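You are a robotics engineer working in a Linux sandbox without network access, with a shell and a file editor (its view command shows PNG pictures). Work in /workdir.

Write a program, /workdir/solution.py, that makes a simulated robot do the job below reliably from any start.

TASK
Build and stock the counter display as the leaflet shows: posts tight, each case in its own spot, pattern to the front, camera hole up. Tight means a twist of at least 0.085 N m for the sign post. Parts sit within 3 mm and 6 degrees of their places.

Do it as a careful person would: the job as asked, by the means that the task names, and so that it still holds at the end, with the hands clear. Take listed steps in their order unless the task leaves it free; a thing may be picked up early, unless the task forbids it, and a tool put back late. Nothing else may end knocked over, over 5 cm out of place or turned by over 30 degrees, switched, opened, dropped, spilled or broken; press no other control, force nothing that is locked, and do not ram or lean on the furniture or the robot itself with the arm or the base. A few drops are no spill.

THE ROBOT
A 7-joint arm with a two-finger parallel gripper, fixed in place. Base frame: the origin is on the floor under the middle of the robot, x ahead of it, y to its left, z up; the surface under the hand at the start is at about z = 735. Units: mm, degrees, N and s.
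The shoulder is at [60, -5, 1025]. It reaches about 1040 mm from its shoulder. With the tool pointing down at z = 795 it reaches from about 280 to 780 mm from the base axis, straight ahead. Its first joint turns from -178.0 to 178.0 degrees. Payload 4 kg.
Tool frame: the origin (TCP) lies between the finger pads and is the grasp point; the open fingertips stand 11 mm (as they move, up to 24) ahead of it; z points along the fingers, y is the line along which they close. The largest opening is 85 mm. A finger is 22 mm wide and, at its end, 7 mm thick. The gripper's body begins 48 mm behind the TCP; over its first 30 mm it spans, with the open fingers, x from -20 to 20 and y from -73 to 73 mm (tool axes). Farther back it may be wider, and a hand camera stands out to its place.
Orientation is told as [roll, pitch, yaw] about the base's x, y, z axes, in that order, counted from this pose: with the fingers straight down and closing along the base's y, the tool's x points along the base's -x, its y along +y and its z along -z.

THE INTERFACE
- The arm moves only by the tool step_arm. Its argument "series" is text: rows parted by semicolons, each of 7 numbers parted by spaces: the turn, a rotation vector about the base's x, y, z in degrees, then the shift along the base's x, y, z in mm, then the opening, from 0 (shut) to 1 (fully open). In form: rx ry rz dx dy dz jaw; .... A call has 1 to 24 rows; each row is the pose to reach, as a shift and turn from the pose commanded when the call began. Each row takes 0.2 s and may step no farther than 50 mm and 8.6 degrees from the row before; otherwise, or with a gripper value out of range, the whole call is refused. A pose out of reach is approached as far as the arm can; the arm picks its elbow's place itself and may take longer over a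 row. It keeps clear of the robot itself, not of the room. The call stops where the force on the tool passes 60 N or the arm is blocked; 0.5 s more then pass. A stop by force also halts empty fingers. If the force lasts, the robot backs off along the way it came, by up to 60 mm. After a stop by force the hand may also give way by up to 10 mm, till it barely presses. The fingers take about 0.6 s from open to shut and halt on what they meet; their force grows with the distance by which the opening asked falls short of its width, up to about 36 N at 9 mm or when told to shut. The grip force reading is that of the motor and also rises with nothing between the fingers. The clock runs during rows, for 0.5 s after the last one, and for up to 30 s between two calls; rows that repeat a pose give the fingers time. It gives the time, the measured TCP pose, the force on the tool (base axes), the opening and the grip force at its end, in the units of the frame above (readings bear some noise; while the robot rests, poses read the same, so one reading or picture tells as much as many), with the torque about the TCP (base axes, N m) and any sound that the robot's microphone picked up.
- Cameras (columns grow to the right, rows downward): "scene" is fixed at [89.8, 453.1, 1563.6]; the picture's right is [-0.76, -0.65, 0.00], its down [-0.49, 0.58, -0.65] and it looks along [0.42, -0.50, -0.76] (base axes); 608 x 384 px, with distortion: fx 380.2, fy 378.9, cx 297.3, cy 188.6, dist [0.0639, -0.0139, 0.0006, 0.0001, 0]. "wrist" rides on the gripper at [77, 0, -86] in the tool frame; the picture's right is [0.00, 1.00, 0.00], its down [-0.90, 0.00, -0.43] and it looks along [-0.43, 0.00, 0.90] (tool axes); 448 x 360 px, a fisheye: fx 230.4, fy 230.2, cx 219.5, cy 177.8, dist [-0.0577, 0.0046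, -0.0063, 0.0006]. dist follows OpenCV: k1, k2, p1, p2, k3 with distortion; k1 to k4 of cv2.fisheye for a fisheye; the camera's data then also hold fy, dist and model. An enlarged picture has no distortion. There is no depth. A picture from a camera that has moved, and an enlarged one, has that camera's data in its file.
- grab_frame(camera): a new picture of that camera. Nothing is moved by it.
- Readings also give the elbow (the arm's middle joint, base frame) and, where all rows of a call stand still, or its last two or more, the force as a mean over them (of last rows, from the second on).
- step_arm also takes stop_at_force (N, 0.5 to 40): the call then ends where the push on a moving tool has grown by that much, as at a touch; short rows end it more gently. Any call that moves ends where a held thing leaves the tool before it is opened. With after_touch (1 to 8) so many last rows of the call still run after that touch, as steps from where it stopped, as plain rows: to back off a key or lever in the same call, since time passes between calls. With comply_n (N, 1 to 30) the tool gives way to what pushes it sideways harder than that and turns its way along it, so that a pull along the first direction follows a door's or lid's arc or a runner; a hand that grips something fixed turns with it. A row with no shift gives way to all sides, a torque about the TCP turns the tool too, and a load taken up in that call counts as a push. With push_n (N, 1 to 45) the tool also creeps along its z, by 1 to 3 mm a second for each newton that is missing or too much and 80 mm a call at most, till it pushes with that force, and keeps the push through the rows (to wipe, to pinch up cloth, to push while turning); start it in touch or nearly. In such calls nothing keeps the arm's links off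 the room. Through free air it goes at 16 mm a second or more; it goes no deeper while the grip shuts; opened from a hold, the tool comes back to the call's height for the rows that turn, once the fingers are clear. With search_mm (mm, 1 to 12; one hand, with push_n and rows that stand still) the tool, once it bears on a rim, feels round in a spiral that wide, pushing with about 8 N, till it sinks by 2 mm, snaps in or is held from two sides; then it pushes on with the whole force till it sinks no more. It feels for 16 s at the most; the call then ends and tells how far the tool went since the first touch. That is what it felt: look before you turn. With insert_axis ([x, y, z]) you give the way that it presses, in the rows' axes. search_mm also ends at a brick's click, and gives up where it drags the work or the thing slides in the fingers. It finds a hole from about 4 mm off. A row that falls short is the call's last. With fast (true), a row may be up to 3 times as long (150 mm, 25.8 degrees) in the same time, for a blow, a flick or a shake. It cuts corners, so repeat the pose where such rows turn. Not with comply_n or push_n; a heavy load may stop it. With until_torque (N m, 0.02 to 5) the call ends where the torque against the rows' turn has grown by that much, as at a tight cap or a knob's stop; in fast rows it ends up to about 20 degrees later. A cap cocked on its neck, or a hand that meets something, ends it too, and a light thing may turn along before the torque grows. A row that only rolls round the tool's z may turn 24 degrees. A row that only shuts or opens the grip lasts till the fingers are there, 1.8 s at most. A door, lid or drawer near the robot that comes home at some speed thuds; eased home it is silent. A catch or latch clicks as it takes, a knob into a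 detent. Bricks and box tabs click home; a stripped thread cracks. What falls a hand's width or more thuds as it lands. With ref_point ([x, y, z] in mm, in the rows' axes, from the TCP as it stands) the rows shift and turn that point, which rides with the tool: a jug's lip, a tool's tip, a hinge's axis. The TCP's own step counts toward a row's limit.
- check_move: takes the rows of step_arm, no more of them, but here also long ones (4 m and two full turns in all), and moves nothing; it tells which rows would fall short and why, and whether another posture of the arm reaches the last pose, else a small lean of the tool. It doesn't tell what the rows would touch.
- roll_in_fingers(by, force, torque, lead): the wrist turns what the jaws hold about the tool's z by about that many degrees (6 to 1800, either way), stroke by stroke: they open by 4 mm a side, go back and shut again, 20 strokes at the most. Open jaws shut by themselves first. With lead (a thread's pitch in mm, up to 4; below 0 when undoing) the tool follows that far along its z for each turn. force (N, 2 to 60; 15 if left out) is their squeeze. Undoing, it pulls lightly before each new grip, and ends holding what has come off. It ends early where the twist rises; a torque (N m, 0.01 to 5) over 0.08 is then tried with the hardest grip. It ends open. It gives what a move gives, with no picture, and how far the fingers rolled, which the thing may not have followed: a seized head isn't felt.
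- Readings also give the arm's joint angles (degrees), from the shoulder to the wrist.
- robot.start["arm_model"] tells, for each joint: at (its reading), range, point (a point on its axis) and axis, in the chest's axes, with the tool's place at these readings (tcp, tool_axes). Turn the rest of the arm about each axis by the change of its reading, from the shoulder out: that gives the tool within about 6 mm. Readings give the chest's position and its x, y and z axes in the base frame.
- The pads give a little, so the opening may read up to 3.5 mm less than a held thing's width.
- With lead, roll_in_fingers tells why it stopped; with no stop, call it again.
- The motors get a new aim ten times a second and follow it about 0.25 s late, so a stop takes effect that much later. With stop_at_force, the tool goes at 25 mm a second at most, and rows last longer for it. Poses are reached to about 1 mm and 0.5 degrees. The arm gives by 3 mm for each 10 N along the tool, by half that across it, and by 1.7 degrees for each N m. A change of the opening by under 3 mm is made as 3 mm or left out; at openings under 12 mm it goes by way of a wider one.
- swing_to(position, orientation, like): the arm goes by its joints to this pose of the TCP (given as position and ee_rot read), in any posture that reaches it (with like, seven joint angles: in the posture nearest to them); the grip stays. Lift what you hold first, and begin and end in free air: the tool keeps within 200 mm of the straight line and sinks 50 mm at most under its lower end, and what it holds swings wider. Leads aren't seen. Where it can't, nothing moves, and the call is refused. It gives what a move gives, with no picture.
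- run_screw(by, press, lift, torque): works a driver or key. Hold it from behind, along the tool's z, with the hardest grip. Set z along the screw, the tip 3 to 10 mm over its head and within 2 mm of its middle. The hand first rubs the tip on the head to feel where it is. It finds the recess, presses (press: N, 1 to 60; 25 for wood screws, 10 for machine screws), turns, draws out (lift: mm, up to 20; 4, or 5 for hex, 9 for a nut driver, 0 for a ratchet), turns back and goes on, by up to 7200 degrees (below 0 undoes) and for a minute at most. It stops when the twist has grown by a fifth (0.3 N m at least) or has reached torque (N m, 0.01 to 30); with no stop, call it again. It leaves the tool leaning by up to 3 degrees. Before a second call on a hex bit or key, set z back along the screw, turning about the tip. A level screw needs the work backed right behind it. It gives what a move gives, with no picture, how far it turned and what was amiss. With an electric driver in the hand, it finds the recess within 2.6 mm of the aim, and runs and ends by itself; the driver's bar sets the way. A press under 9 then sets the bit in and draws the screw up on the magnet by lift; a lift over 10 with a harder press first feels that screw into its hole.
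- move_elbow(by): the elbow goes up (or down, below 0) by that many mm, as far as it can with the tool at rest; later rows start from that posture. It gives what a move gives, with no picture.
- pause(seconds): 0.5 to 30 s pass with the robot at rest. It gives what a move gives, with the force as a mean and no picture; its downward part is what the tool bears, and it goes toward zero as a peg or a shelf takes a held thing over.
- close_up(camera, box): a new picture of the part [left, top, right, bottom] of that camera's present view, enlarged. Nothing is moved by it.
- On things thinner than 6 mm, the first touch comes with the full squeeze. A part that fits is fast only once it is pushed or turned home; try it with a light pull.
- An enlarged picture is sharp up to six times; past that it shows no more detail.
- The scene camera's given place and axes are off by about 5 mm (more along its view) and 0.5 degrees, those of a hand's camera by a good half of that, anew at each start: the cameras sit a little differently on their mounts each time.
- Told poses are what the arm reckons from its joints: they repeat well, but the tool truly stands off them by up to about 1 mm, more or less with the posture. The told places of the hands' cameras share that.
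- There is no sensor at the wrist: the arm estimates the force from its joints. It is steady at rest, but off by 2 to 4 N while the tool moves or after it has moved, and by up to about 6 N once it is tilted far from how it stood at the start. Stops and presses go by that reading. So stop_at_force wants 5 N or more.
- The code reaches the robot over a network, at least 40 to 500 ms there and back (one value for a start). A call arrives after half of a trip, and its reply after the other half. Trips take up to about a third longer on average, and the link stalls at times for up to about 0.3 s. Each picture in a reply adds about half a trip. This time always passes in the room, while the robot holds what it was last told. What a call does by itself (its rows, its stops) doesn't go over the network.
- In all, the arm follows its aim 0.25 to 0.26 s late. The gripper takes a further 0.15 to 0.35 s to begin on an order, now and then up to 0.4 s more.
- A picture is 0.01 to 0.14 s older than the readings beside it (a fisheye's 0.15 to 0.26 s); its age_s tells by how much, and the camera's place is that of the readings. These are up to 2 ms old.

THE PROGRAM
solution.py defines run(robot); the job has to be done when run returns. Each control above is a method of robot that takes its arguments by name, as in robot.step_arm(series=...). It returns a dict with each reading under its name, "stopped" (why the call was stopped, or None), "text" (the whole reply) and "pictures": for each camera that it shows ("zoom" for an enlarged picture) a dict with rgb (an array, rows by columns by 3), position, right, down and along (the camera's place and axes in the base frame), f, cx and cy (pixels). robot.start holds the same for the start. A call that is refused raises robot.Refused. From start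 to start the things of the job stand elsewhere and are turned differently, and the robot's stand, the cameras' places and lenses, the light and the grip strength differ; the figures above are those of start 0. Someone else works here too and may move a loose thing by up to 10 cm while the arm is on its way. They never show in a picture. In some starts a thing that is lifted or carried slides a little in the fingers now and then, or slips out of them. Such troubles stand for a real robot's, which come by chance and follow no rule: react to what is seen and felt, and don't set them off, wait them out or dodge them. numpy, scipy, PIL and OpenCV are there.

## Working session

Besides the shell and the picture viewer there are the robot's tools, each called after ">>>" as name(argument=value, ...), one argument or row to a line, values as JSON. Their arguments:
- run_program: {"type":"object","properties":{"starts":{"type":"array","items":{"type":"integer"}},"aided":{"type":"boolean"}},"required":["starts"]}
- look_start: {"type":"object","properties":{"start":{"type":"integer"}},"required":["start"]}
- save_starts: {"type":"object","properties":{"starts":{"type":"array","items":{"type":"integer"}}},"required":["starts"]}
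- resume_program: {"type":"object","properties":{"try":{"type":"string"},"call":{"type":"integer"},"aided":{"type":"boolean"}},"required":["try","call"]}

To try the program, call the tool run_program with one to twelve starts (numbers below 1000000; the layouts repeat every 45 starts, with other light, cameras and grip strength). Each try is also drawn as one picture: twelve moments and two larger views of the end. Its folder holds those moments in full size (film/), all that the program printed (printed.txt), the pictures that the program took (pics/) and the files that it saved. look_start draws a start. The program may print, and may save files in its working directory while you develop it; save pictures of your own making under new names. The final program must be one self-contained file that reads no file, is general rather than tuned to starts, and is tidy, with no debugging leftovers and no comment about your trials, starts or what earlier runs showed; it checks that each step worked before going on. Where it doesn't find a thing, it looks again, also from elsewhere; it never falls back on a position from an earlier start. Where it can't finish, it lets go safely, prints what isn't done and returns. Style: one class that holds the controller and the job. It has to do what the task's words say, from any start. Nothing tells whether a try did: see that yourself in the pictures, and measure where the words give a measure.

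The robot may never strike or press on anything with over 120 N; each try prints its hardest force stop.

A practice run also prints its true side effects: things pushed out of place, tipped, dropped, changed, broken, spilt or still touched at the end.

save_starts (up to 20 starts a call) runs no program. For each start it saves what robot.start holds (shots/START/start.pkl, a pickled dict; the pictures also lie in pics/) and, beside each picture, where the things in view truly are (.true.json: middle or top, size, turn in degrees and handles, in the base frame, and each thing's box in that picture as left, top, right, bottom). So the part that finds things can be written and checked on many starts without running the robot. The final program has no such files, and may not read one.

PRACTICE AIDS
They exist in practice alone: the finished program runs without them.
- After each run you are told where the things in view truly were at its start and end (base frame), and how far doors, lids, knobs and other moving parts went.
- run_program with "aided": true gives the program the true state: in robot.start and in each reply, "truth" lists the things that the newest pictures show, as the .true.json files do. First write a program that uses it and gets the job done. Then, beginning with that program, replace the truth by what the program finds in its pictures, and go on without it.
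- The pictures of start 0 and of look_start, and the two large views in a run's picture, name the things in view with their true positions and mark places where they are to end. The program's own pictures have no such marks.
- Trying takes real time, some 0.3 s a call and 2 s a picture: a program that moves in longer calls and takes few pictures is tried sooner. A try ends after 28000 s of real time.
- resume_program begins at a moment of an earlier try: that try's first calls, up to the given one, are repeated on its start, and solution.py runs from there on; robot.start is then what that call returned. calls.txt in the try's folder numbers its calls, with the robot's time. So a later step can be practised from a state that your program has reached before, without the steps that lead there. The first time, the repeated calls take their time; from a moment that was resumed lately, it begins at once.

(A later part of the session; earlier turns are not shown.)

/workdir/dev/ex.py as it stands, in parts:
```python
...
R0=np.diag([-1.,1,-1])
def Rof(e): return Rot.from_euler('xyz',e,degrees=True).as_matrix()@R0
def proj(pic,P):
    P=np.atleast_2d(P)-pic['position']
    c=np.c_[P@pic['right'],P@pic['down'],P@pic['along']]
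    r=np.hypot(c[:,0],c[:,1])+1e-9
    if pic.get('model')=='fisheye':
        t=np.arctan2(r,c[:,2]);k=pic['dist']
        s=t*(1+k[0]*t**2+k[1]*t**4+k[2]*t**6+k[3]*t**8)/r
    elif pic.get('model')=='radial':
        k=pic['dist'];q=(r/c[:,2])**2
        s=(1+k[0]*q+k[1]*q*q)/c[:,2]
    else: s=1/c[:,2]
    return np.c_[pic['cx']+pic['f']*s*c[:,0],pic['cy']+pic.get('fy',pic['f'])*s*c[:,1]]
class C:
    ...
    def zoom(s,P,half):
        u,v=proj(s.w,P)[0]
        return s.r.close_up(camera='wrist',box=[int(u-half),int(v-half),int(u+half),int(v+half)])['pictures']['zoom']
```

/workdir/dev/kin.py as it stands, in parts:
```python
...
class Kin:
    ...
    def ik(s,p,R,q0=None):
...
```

View /workdir/tmp/a.png

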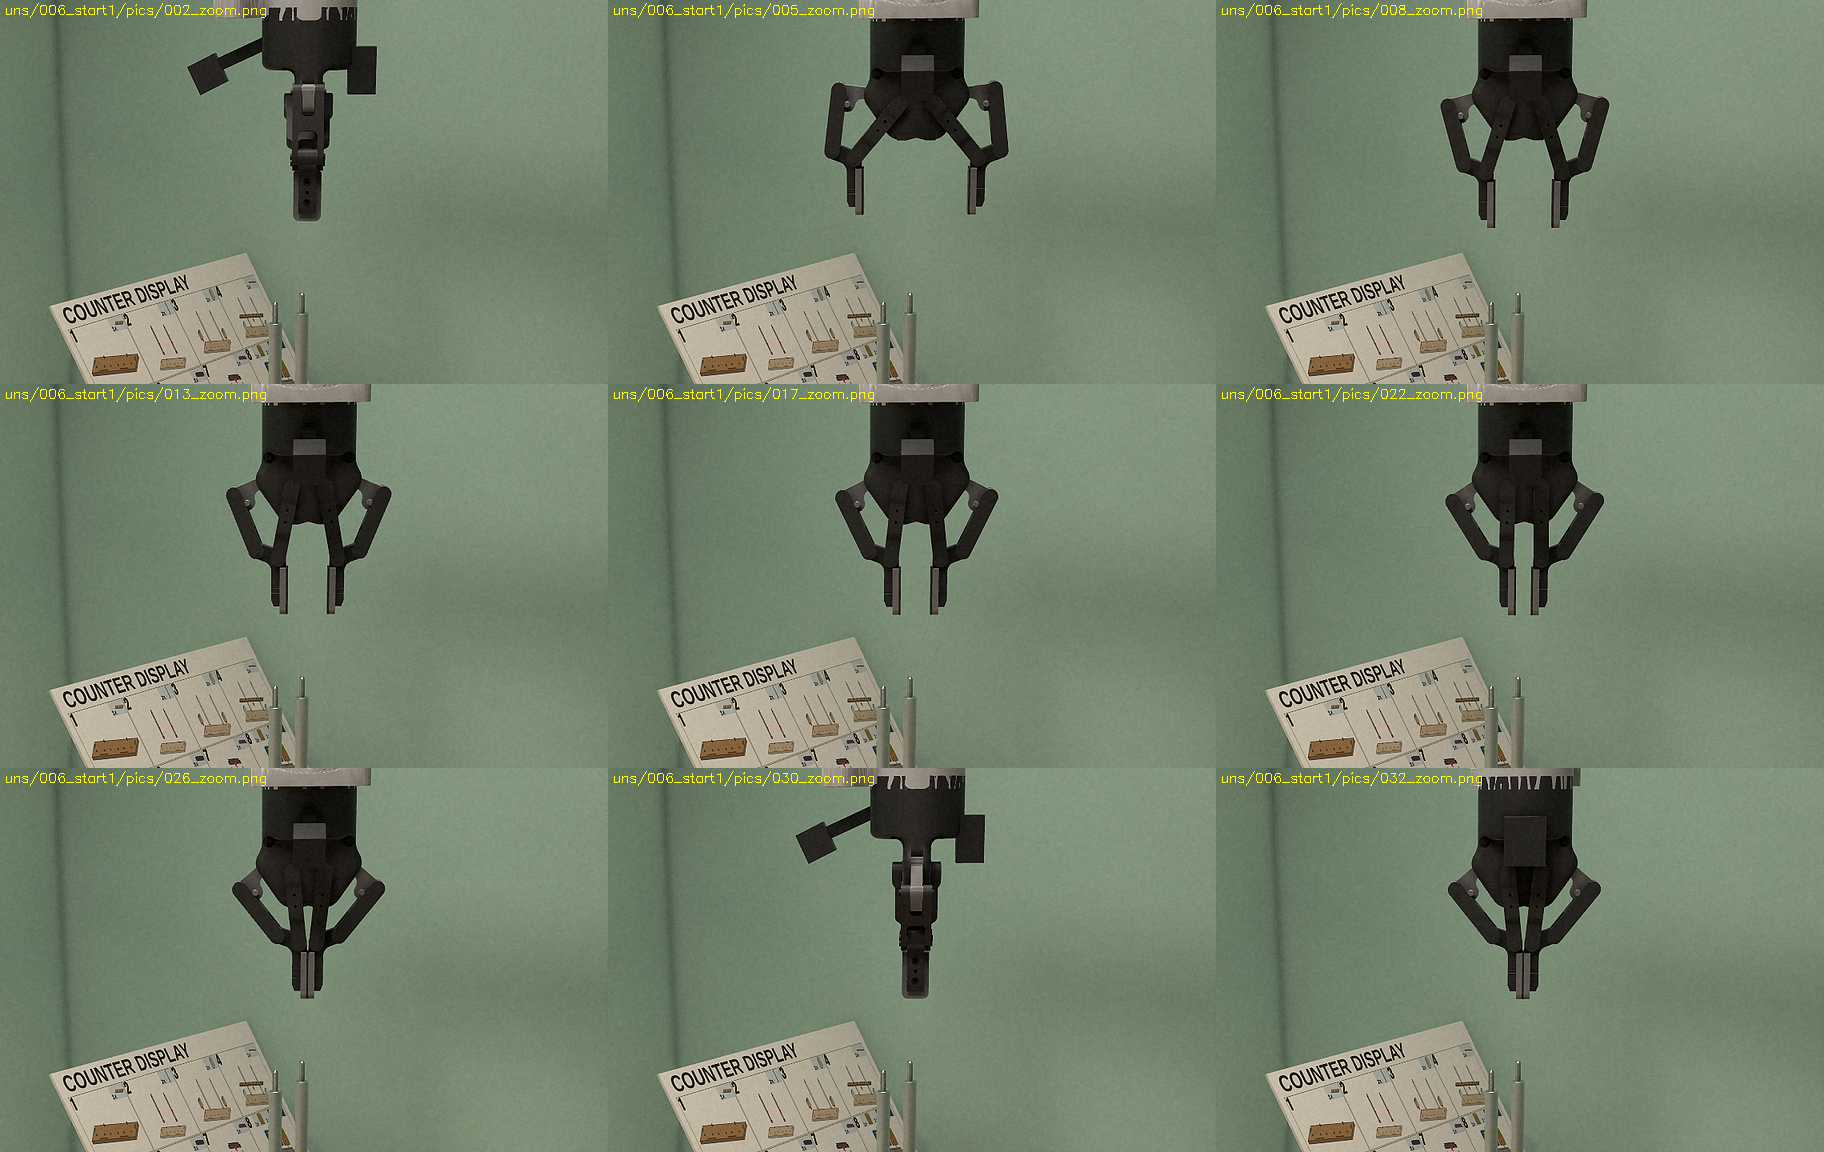

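View /workdir/tmp/b.png

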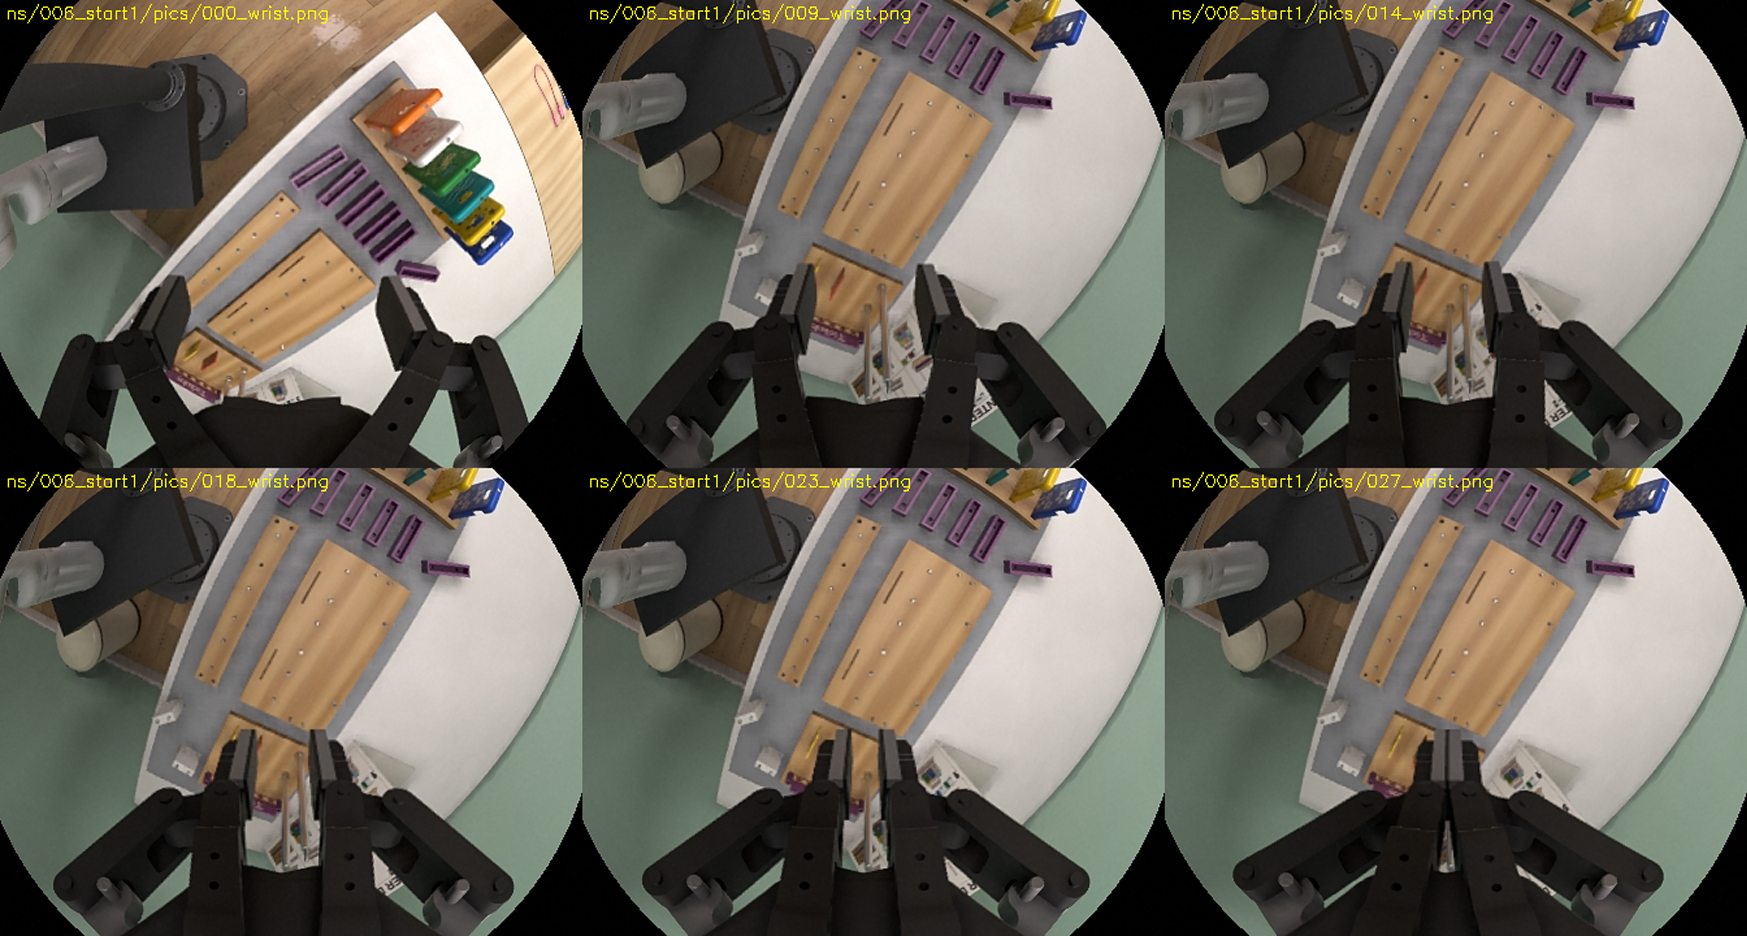

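```bash
cd /workdir; cat > dev/tools.py <<'E'
import json,cv2,numpy as np,glob
from ex import proj,Rof
def load(f):
    d=json.load(open(f[:-4]+'.json'))
    for k in ('position','right','down','along'): d[k]=np.array(d[k])
    d['rgb']=cv2.imread(f)[:,:,::-1].copy(); d['file']=f
    return d
def rect(pic,o,a,b,ra,rb,s=3,grid=10,gain=1.0):
    A,B=np.meshgrid(np.arange(ra[0],ra[1],1/s),np.arange(rb[0],rb[1],1/s))
    P=np.array(o)+A.reshape(-1,1)*np.array(a)+B.reshape(-1,1)*np.array(b)
    uv=proj(pic,P).astype(np.float32).reshape(A.shape+(2,))
    im=cv2.remap(pic['rgb'][:,:,::-1].copy(),uv[...,0],uv[...,1],cv2.INTER_CUBIC)
    im=np.clip(im*gain,0,255).astype(np.uint8)
    if grid:
        ov=im.copy()
        for x in np.arange(np.ceil(ra[0]/grid)*grid,ra[1],grid):
            X=int(round((x-ra[0])*s)); cv2.line(ov,(X,0),(X,im.shape[0]),(0,255,255) if x%(5*grid)==0 else (255,255,255),1)
        for y in np.arange(np.ceil(rb[0]/grid)*grid,rb[1],grid):
            Y=int(round((y-rb[0])*s)); cv2.line(ov,(0,Y),(im.shape[1],Y),(0,255,255) if y%(5*grid)==0 else (255,255,255),1)
        im=cv2.addWeighted(im,0.7,ov,0.3,0)
        st=grid*(1 if grid*s>=32 else 2)
        for x in np.arange(np.ceil(ra[0]/st)*st,ra[1],st): cv2.putText(im,'%g'%x,(int((x-ra[0])*s)+1,10),0,0.35,(0,0,255),1)
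        for y in np.arange(np.ceil(rb[0]/st)*st,rb[1],st): cv2.putText(im,'%g'%y,(0,int((y-rb[0])*s)-1),0,0.35,(0,0,255),1)
    return im
def tile(ims,cols,out):
    h=max(i.shape[0] for i in ims);w=max(i.shape[1] for i in ims)
    M=np.zeros(((len(ims)+cols-1)//cols*h,cols*w,3),np.uint8)
    for k,i in enumerate(ims): M[k//cols*h:k//cols*h+i.shape[0],k%cols*w:k%cols*w+i.shape[1]]=i
    cv2.imwrite(out,M)
E
cd dev; python3 -c "
from tools import *
f=sorted(glob.glob('../runs/006_start1/pics/*zoom.png'))
az=-18
R=Rof([0,0,az]); o=np.array([300.4,330,1150])
ims=[]
for k in (1,4,5,7):
    p=load(f[k]); 
    ims.append(rect(p,o,-R[:,1],R[:,2],(-105,105),(-150,40),s=4,gain=1.6))
tile(ims,2,'../tmp/a.png')
"
```

```text
(no output)
```

View /workdir/tmp/a.png

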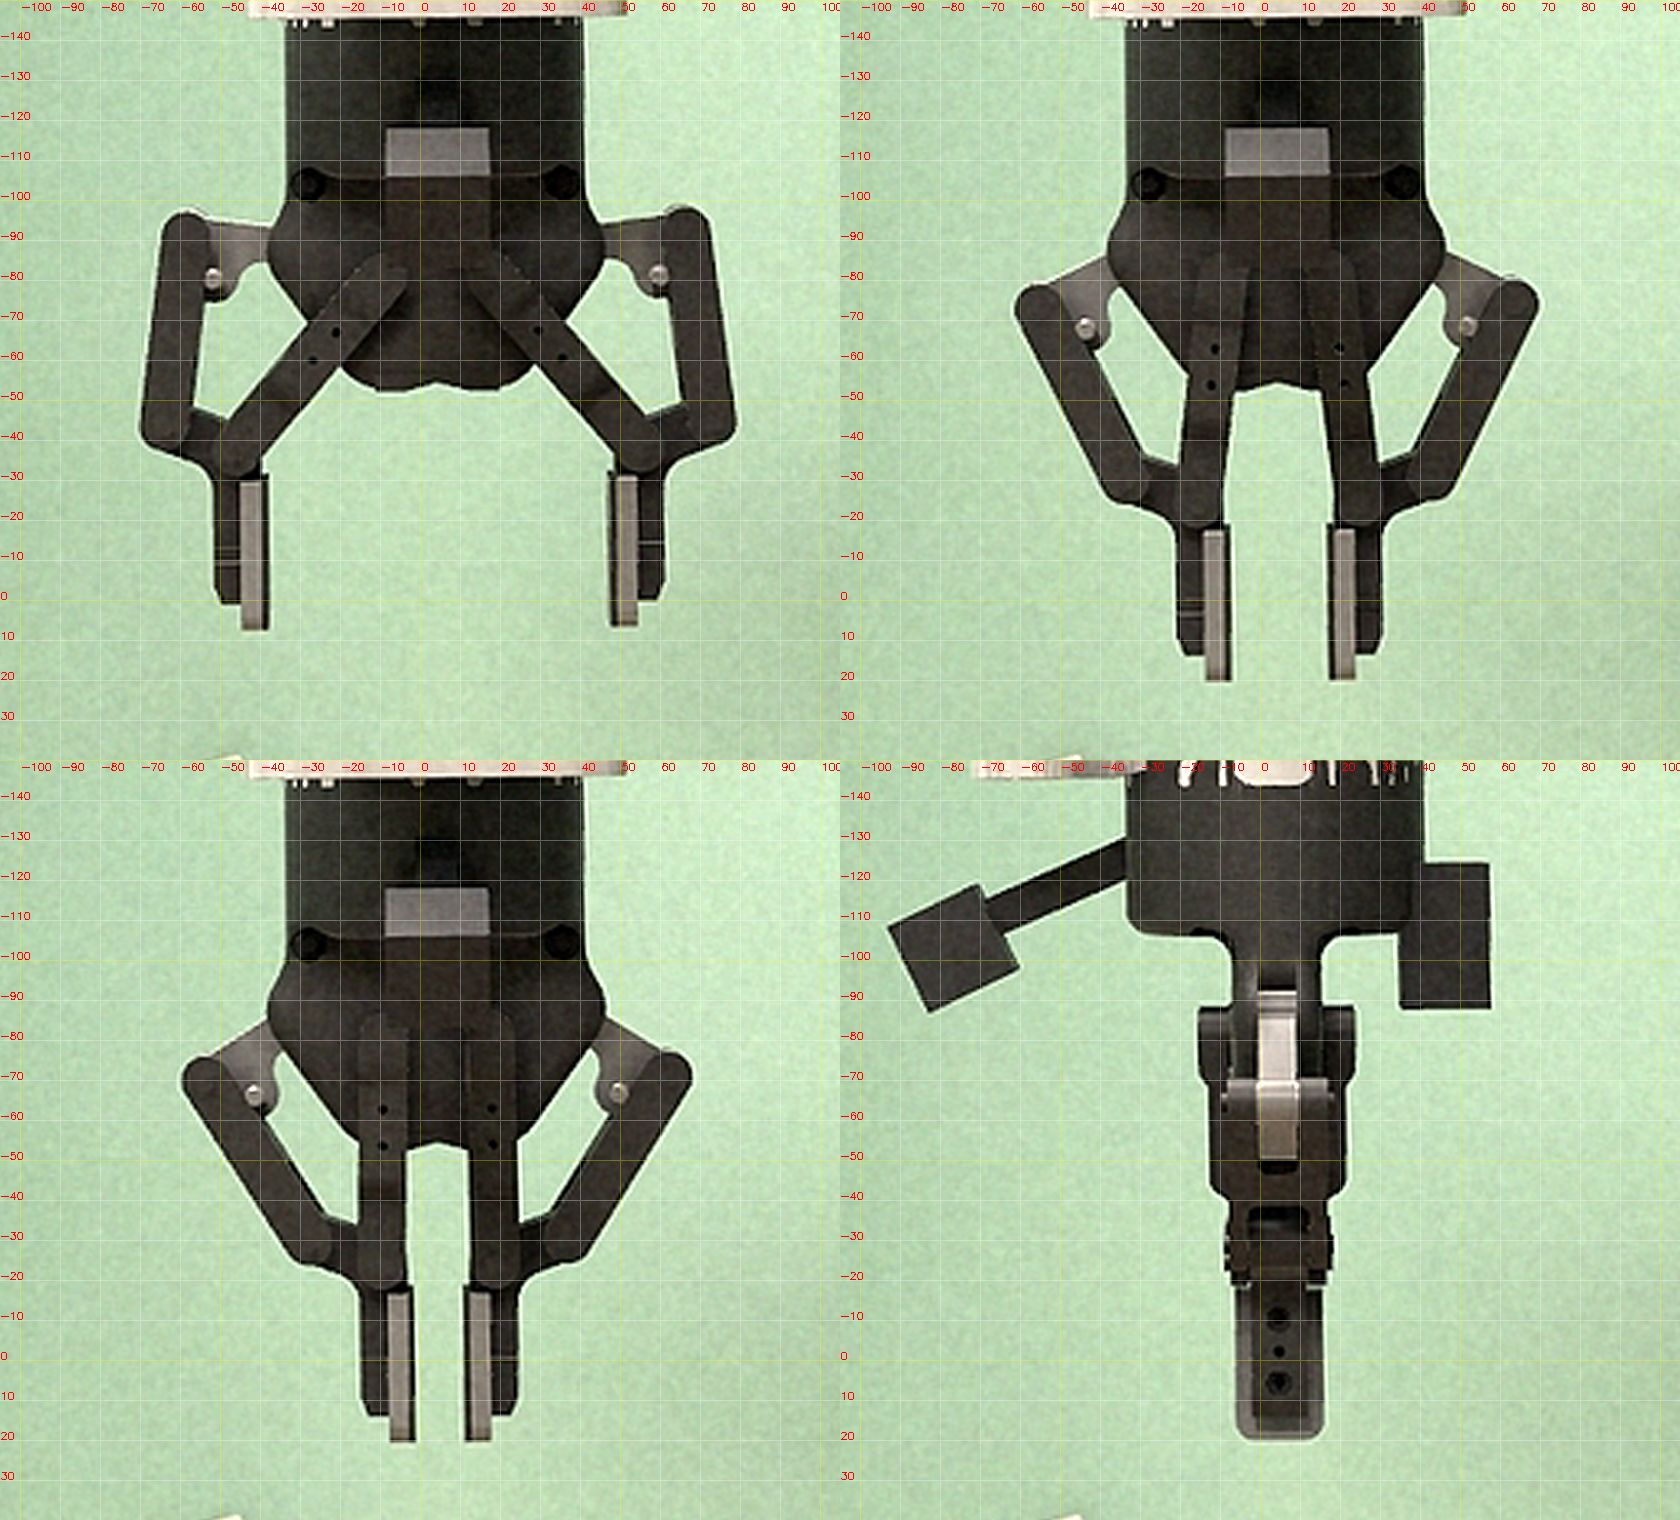

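```bash
cd /workdir; cat >> dev/ex.py <<'E'
def eul(R): return Rot.from_matrix(R@R0.T).as_euler('xyz',degrees=True)
E
cat > solution.py <<'E'
import sys,time; sys.path.insert(0,'/workdir/dev')
from ex import *
from kin import *
def run(robot):
    c=C(robot); K=Kin(robot.start); log=[]
    def swing(p,R):
        p=np.array(p,float); q=K.ik(p,R); print('ik',np.round(q,1))
        r=robot.swing_to(position=list(map(float,p)),orientation=list(map(float,eul(R))),like=list(map(float,q)))
        c.p=p;c.R=R;c.last=r
    w=robot.start['pictures']['wrist']
    def z(tag,P=None,half=40,box=None):
        if box is None:
            p=np.array(c.last['position']);R=Rof(c.last['ee_rot'])
            pic=dict(w,position=p+R@[77,0,-86],right=R@[0,1,0],down=R@[-.903,0,-.43],along=R@[-.43,0,.903])
            u,v=proj(pic,P)[0]; box=[int(u-half),int(v-half),int(u+half),int(v+half)]
        try: r=robot.close_up(camera='wrist',box=box)
        except robot.Refused as e: print(tag,box,e); return
        d=r['pictures']['zoom']; d['tag']=tag; d['last']={k:v for k,v in c.last.items() if k!='pictures'}; log.append(d)
    def go(p,R=None,**k): c.go(p,R,**k); c.go(p)
    swing([440,-60,1100],Rof([0,0,180]))
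    for yaw in (180,90,45,135,225,315,270):
        go([475,-95,960],Rof([0,0,yaw])); z('pl',[475,-95,757],120)
    go([475,-95,960],Rof([0,0,180]))
    for w_ in (85,46,24,0):
        c.go(c.p,jaw=w_/85); c.go(c.p); z('fing',box=[105,130,335,360] if w_==85 else [160,190,280,310])
    c.go(c.p,jaw=1)
    for v in (-215,-95,25):
      for x in (360,430):
        go([x,v,850],Rof([0,0,180])); z('plc',[x+65,v,757],110)
    go([430,-95,1000],Rof([0,0,180]))
    go([430,-95,1000],Rof([25,0,180])); z('pl',[475,-95,757],120)
    go([430,-95,1000],Rof([-25,0,180])); z('pl',[475,-95,757],120)
    go([430,-95,1000],Rof([0,25,180])); z('pl',[475,-95,757],120)
    # posts, tray, sign from the side
    go([450,-100,1080],Rof([0,0,180])); go([450,-100,1080],Rof([0,0,270]))
    R=Rof([-35,0,0])@R0.T@Rof([0,0,270])
    go([480,-210,1020],R)
    z('post',[545,-340,1000],45); z('post',[545,-340,770],40); z('post',[545,-340,880],90); z('sign',[485,-450,780],70);z('tray',[485,-390,757],100)
    go([470,-100,1080],Rof([0,0,270])); go([420,-330,1100],Rof([0,0,180])); z('tray',[485,-390,757],100); z('post',[545,-340,1000],45); z('post',[545,-340,770],40)
    go([400,-400,1080],Rof([0,0,135])); z('tray',[485,-390,757],100); z('post',[545,-340,1000],45); z('post',[545,-340,770],40)
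    go([400,-100,1100],Rof([0,0,180]))
    go([400,-100,1100],Rof([0,0,90]))
    go([400,130,900],Rof([0,0,90])); z('holder',[405,145,760],70)
    go([355,130,900],Rof([0,0,90])); z('holder',[355,145,760],70); z('case',[303,280,820],100)
    go([355,130,1000],Rof([0,0,90]))
    go([355,280,1000],Rof([0,0,90])); z('case',[353,280,890],70)
    go([355,280,1000],Rof([0,0,180])); z('case',[353,280,870],80);z('case',[353,280,760],40)
    go([560,280,1000],Rof([0,0,180])); z('case',[553,280,850],80)
    pickle.dump(log,open('log.pkl','wb'))
E
```

```text
(no output)
```

>>> run_program(
  starts=[0],
)

```text
start 0: the program ran to its end; ended at 134 s after 112 calls; force stops 0; side effects: none; picture: runs/007_start0/film.png
truly, at the start (base frame, mm): display plinth middle [475.0, -95.0, 756.0], turned -90.0 degrees; white riser middle [285.0, -403.0, 774.0], turned -167.0 degrees; white riser middle [270.0, -295.0, 774.0], turned -40.0 degrees; display shelf middle [320.0, -95.0, 749.0], turned -90.0 degrees; header sign middle [485.0, -450.0, 782.0], turned 0.0 degrees; yellow price card middle [410.0, -335.0, 770.0], turned -90.0 degrees; red offer card middle [460.0, -335.0, 770.0], turned -90.0 degrees; purple case holder middle [305.0, 145.0, 754.0], turned -90.0 degrees; teal wave phone case middle [453.0, 280.0, 822.0], turned -90.0 degrees; purple case holder middle [355.0, 145.0, 754.0], turned -90.0 degrees; orange dotted phone case middle [303.0, 280.0, 822.0], turned -90.0 degrees; purple case holder middle [405.0, 145.0, 754.0], turned -90.0 degrees; yellow star phone case middle [503.0, 280.0, 822.0], turned -90.0 degrees; purple case holder middle [466.0, 127.0, 754.0], turned 95.0 degrees; white heart phone case middle [353.0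, 280.0, 822.0], turned -90.0 degrees; purple case holder middle [707.0, -73.0, 748.0], turned 80.0 degrees
truly, at the end (base frame, mm): display plinth middle [475.0, -95.0, 756.0], turned -90.0 degrees; white riser middle [285.0, -403.0, 774.0], turned -167.0 degrees; white riser middle [270.0, -295.0, 774.0], turned -40.0 degrees; display shelf middle [320.0, -95.0, 749.0], turned -90.0 degrees; header sign middle [485.0, -450.0, 782.0], turned 0.0 degrees; yellow price card middle [410.0, -335.0, 770.0], turned -90.0 degrees; red offer card middle [460.0, -335.0, 770.0], turned -90.0 degrees; purple case holder middle [305.0, 145.0, 754.0], turned -90.0 degrees; teal wave phone case middle [453.0, 280.0, 822.0], turned -90.0 degrees; purple case holder middle [355.0, 145.0, 754.0], turned -90.0 degrees; orange dotted phone case middle [303.0, 280.0, 822.0], turned -90.0 degrees; purple case holder middle [405.0, 145.0, 754.0], turned -90.0 degrees; yellow star phone case middle [503.0, 280.0, 822.0], turned -90.0 degrees; purple case holder middle [466.0, 127.0, 754.0], turned 95.0 degrees; white heart phone case middle [353.0, 280.0, 822.0], turned -90.0 degrees; purple case holder middle [707.0, -73.0, 748.0], turned 80.0 degrees
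[0.2, 0.0, -89.9] None [-22.8, 15.7, -12.1, 82.2, 3.2, 82.3, 100.8]
[ 420. -330. 1100.] [419.7, -330.3, 1100.5] [-0.3, -0.2, 179.8] None [-36.4, 24.6, 10.9, 65.2, -4.6, 90.9, 46.1]
[ 420. -330. 1100.] [419.8, -330.0, 1100.3] [-0.2, -0.2, -180.0] None [-36.3, 24.5, 10.9, 65.3, -4.5, 90.8, 46.2]
tray [152, -17, 352, 182] -17 is not a number from 0 to 360
post [187, -23, 277, 66] -23 is not a number from 0 to 360
[ 400. -400. 1080.] [400.2, -400.4, 1080.0] [-0.1, -0.2, 134.9] None [-39.2, 30.6, 20.9, 60.1, -10.6, 91.1, 12.1]
[ 400. -400. 1080.] [400.1, -399.9, 1080.3] [-0.1, -0.1, 135.1] None [-39.1, 30.5, 20.8, 60.3, -10.5, 91.0, 12.2]
tray [81, -9, 281, 190] -9 is not a number from 0 to 360
[ 400. -100. 1100.] [400.2, -100.4, 1100.1] [0.1, 0.0, 179.7] None [-13.0, 5.6, 4.0, 90.6, -0.3, 83.8, 16.7]
[ 400. -100. 1100.] [400.1, -100.3, 1100.0] [0.2, 0.0, 179.7] None [-13.0, 5.6, 4.0, 90.6, -0.2, 83.8, 16.7]
[ 400. -100. 1100.] [399.9, -99.8, 1100.0] [0.0, 0.0, 89.7] None [-7.7, 5.5, 10.0, 90.9, -0.9, 83.7, -72.6]
[ 400. -100. 1100.] [400.0, -99.8, 1100.0] [0.0, 0.0, 89.9] None [-7.7, 5.5, 10.0, 90.8, -0.9, 83.8, -72.4]
[400. 130. 900.] [400.4, 129.6, 900.5] [-0.1, 0.0, 89.9] None [18.1, 18.6, -3.3, 114.3, 1.4, 47.1, -112.2]
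[400. 130. 900.] [399.6, 130.0, 900.2] [0.0, 0.0, 89.9] None [18.2, 18.6, -3.3, 114.4, 1.5, 47.1, -112.4]
[355. 130. 900.] [355.0, 129.9, 899.5] [-0.1, 0.0, 89.9] None [20.5, 14.1, -3.8, 121.4, 1.4, 44.4, -115.2]
[355. 130. 900.] [355.4, 129.9, 899.7] [0.0, 0.0, 89.9] None [20.4, 14.1, -3.8, 121.3, 1.4, 44.6, -115.1]
case [163, 188, 363, 388] 388 is not a number from 0 to 360
[ 355.  130. 1000.] [354.5, 130.0, 1000.1] [-0.1, 0.0, 89.9] None [20.2, 5.2, -3.7, 110.1, 0.4, 64.6, -114.2]
[ 355.  130. 1000.] [354.3, 130.0, 1000.1] [0.0, 0.0, 89.9] None [20.2, 5.3, -3.7, 110.0, 0.4, 64.7, -114.2]
[ 355.  280. 1000.] [355.3, 279.3, 1000.8] [0.0, 0.0, 89.9] None [35.5, 16.4, -10.1, 96.1, 3.1, 67.8, -136.5]
[ 355.  280. 1000.] [355.2, 279.3, 1000.7] [0.0, 0.0, 89.9] None [35.5, 16.4, -10.1, 96.1, 3.1, 67.8, -136.5]
[ 355.  280. 1000.] [354.5, 280.3, 1000.7] [0.2, 0.1, -179.9] None [22.2, 18.5, -28.5, 95.5, 9.6, 68.5, -53.0]
[ 355.  280. 1000.] [354.4, 280.3, 1000.6] [0.2, 0.1, 179.9] None [22.2, 18.5, -28.5, 95.5, 9.5, 68.5, -53.1]
[ 560.  280. 1000.] [560.4, 279.7, 999.0] [0.2, -0.2, 179.9] None [19.1, 40.7, -22.1, 58.7, 14.3, 83.3, -38.1]
[ 560.  280. 1000.] [560.0, 279.8, 999.4] [0.2, 0.1, 179.9] None [19.1, 40.4, -22.1, 59.1, 14.4, 82.9, -38.2]
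```

```bash
cd /workdir/dev; python3 -c "
from tools import *
import pickle
L=pickle.load(open('../runs/007_start0/log.pkl','rb'))
ims=[]
for i,d in enumerate(L):
    im=d['rgb'][:,:,::-1].copy(); cv2.putText(im,'%d %s'%(i,d['tag']),(4,14),0,0.5,(0,0,255),1); ims.append(im)
tile(ims[:16],4,'../tmp/a.png'); tile(ims[20:],4,'../tmp/b.png'); print(len(L))
"
```

```text
26
```

View /workdir/tmp/a.png

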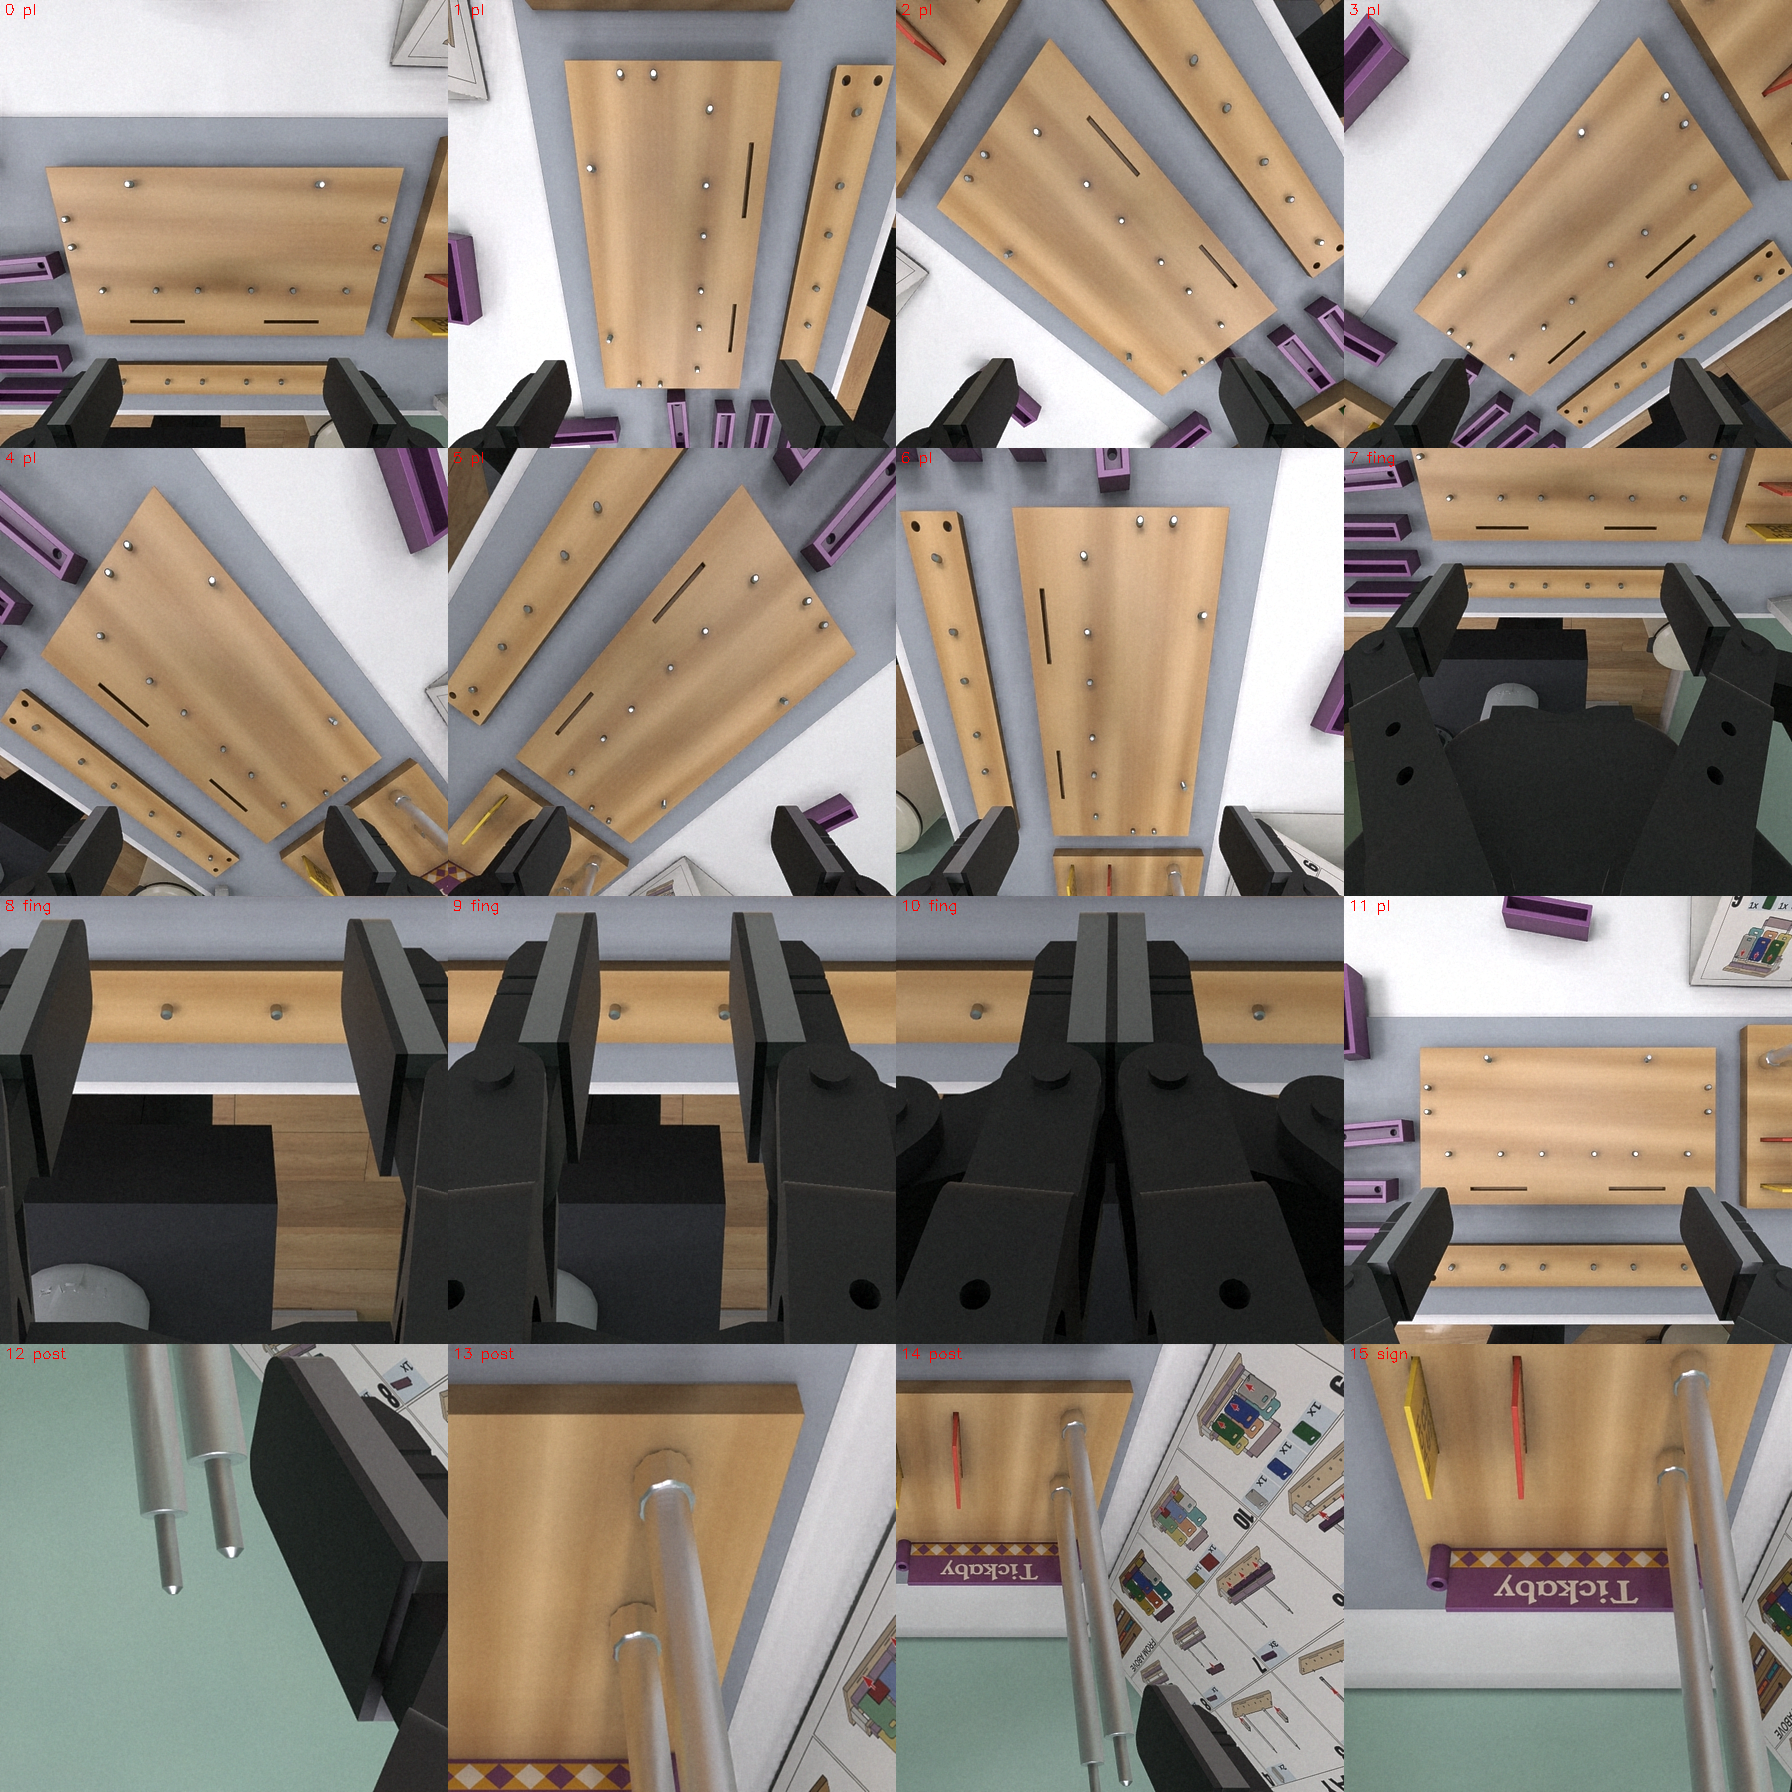

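View /workdir/tmp/b.png

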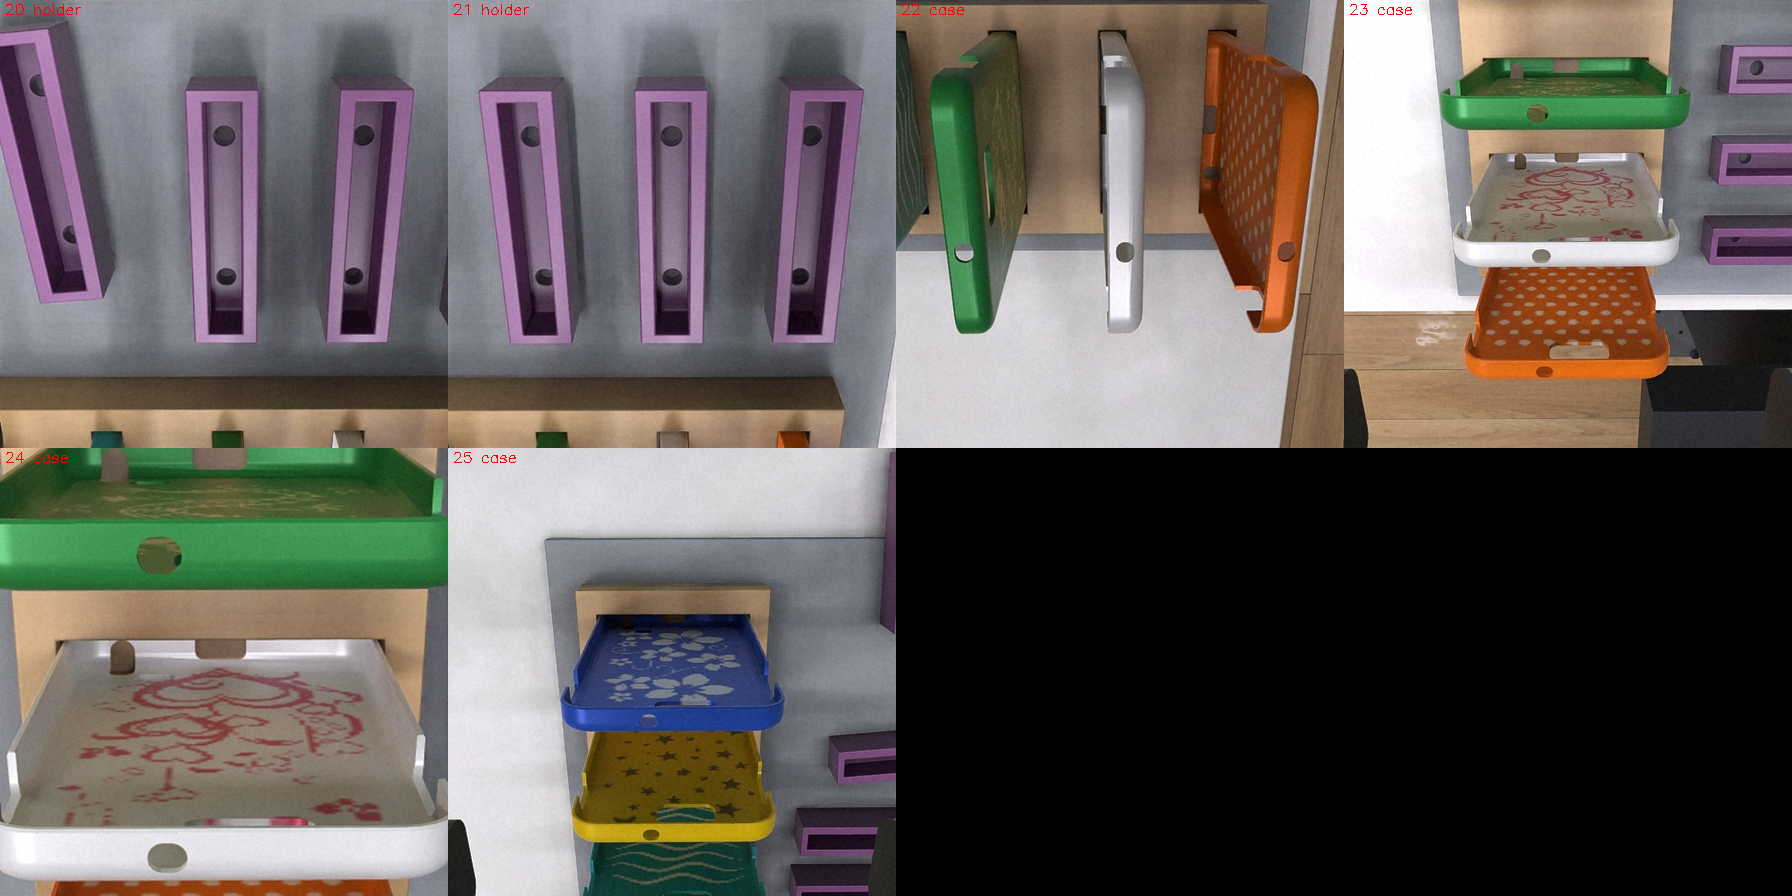

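```bash
cd /workdir/dev; python3 -c "
from tools import *
import pickle
L=pickle.load(open('../runs/007_start0/log.pkl','rb'))
ims=[rect(L[i],[475,-95,z],[0,-1,0],[-1,0,0],(-180,180),(-100,100),s=4.5) for i,z in ((0,757),(1,757))]
tile(ims,1,'../tmp/a.png')
"
```

```text
(no output)
```

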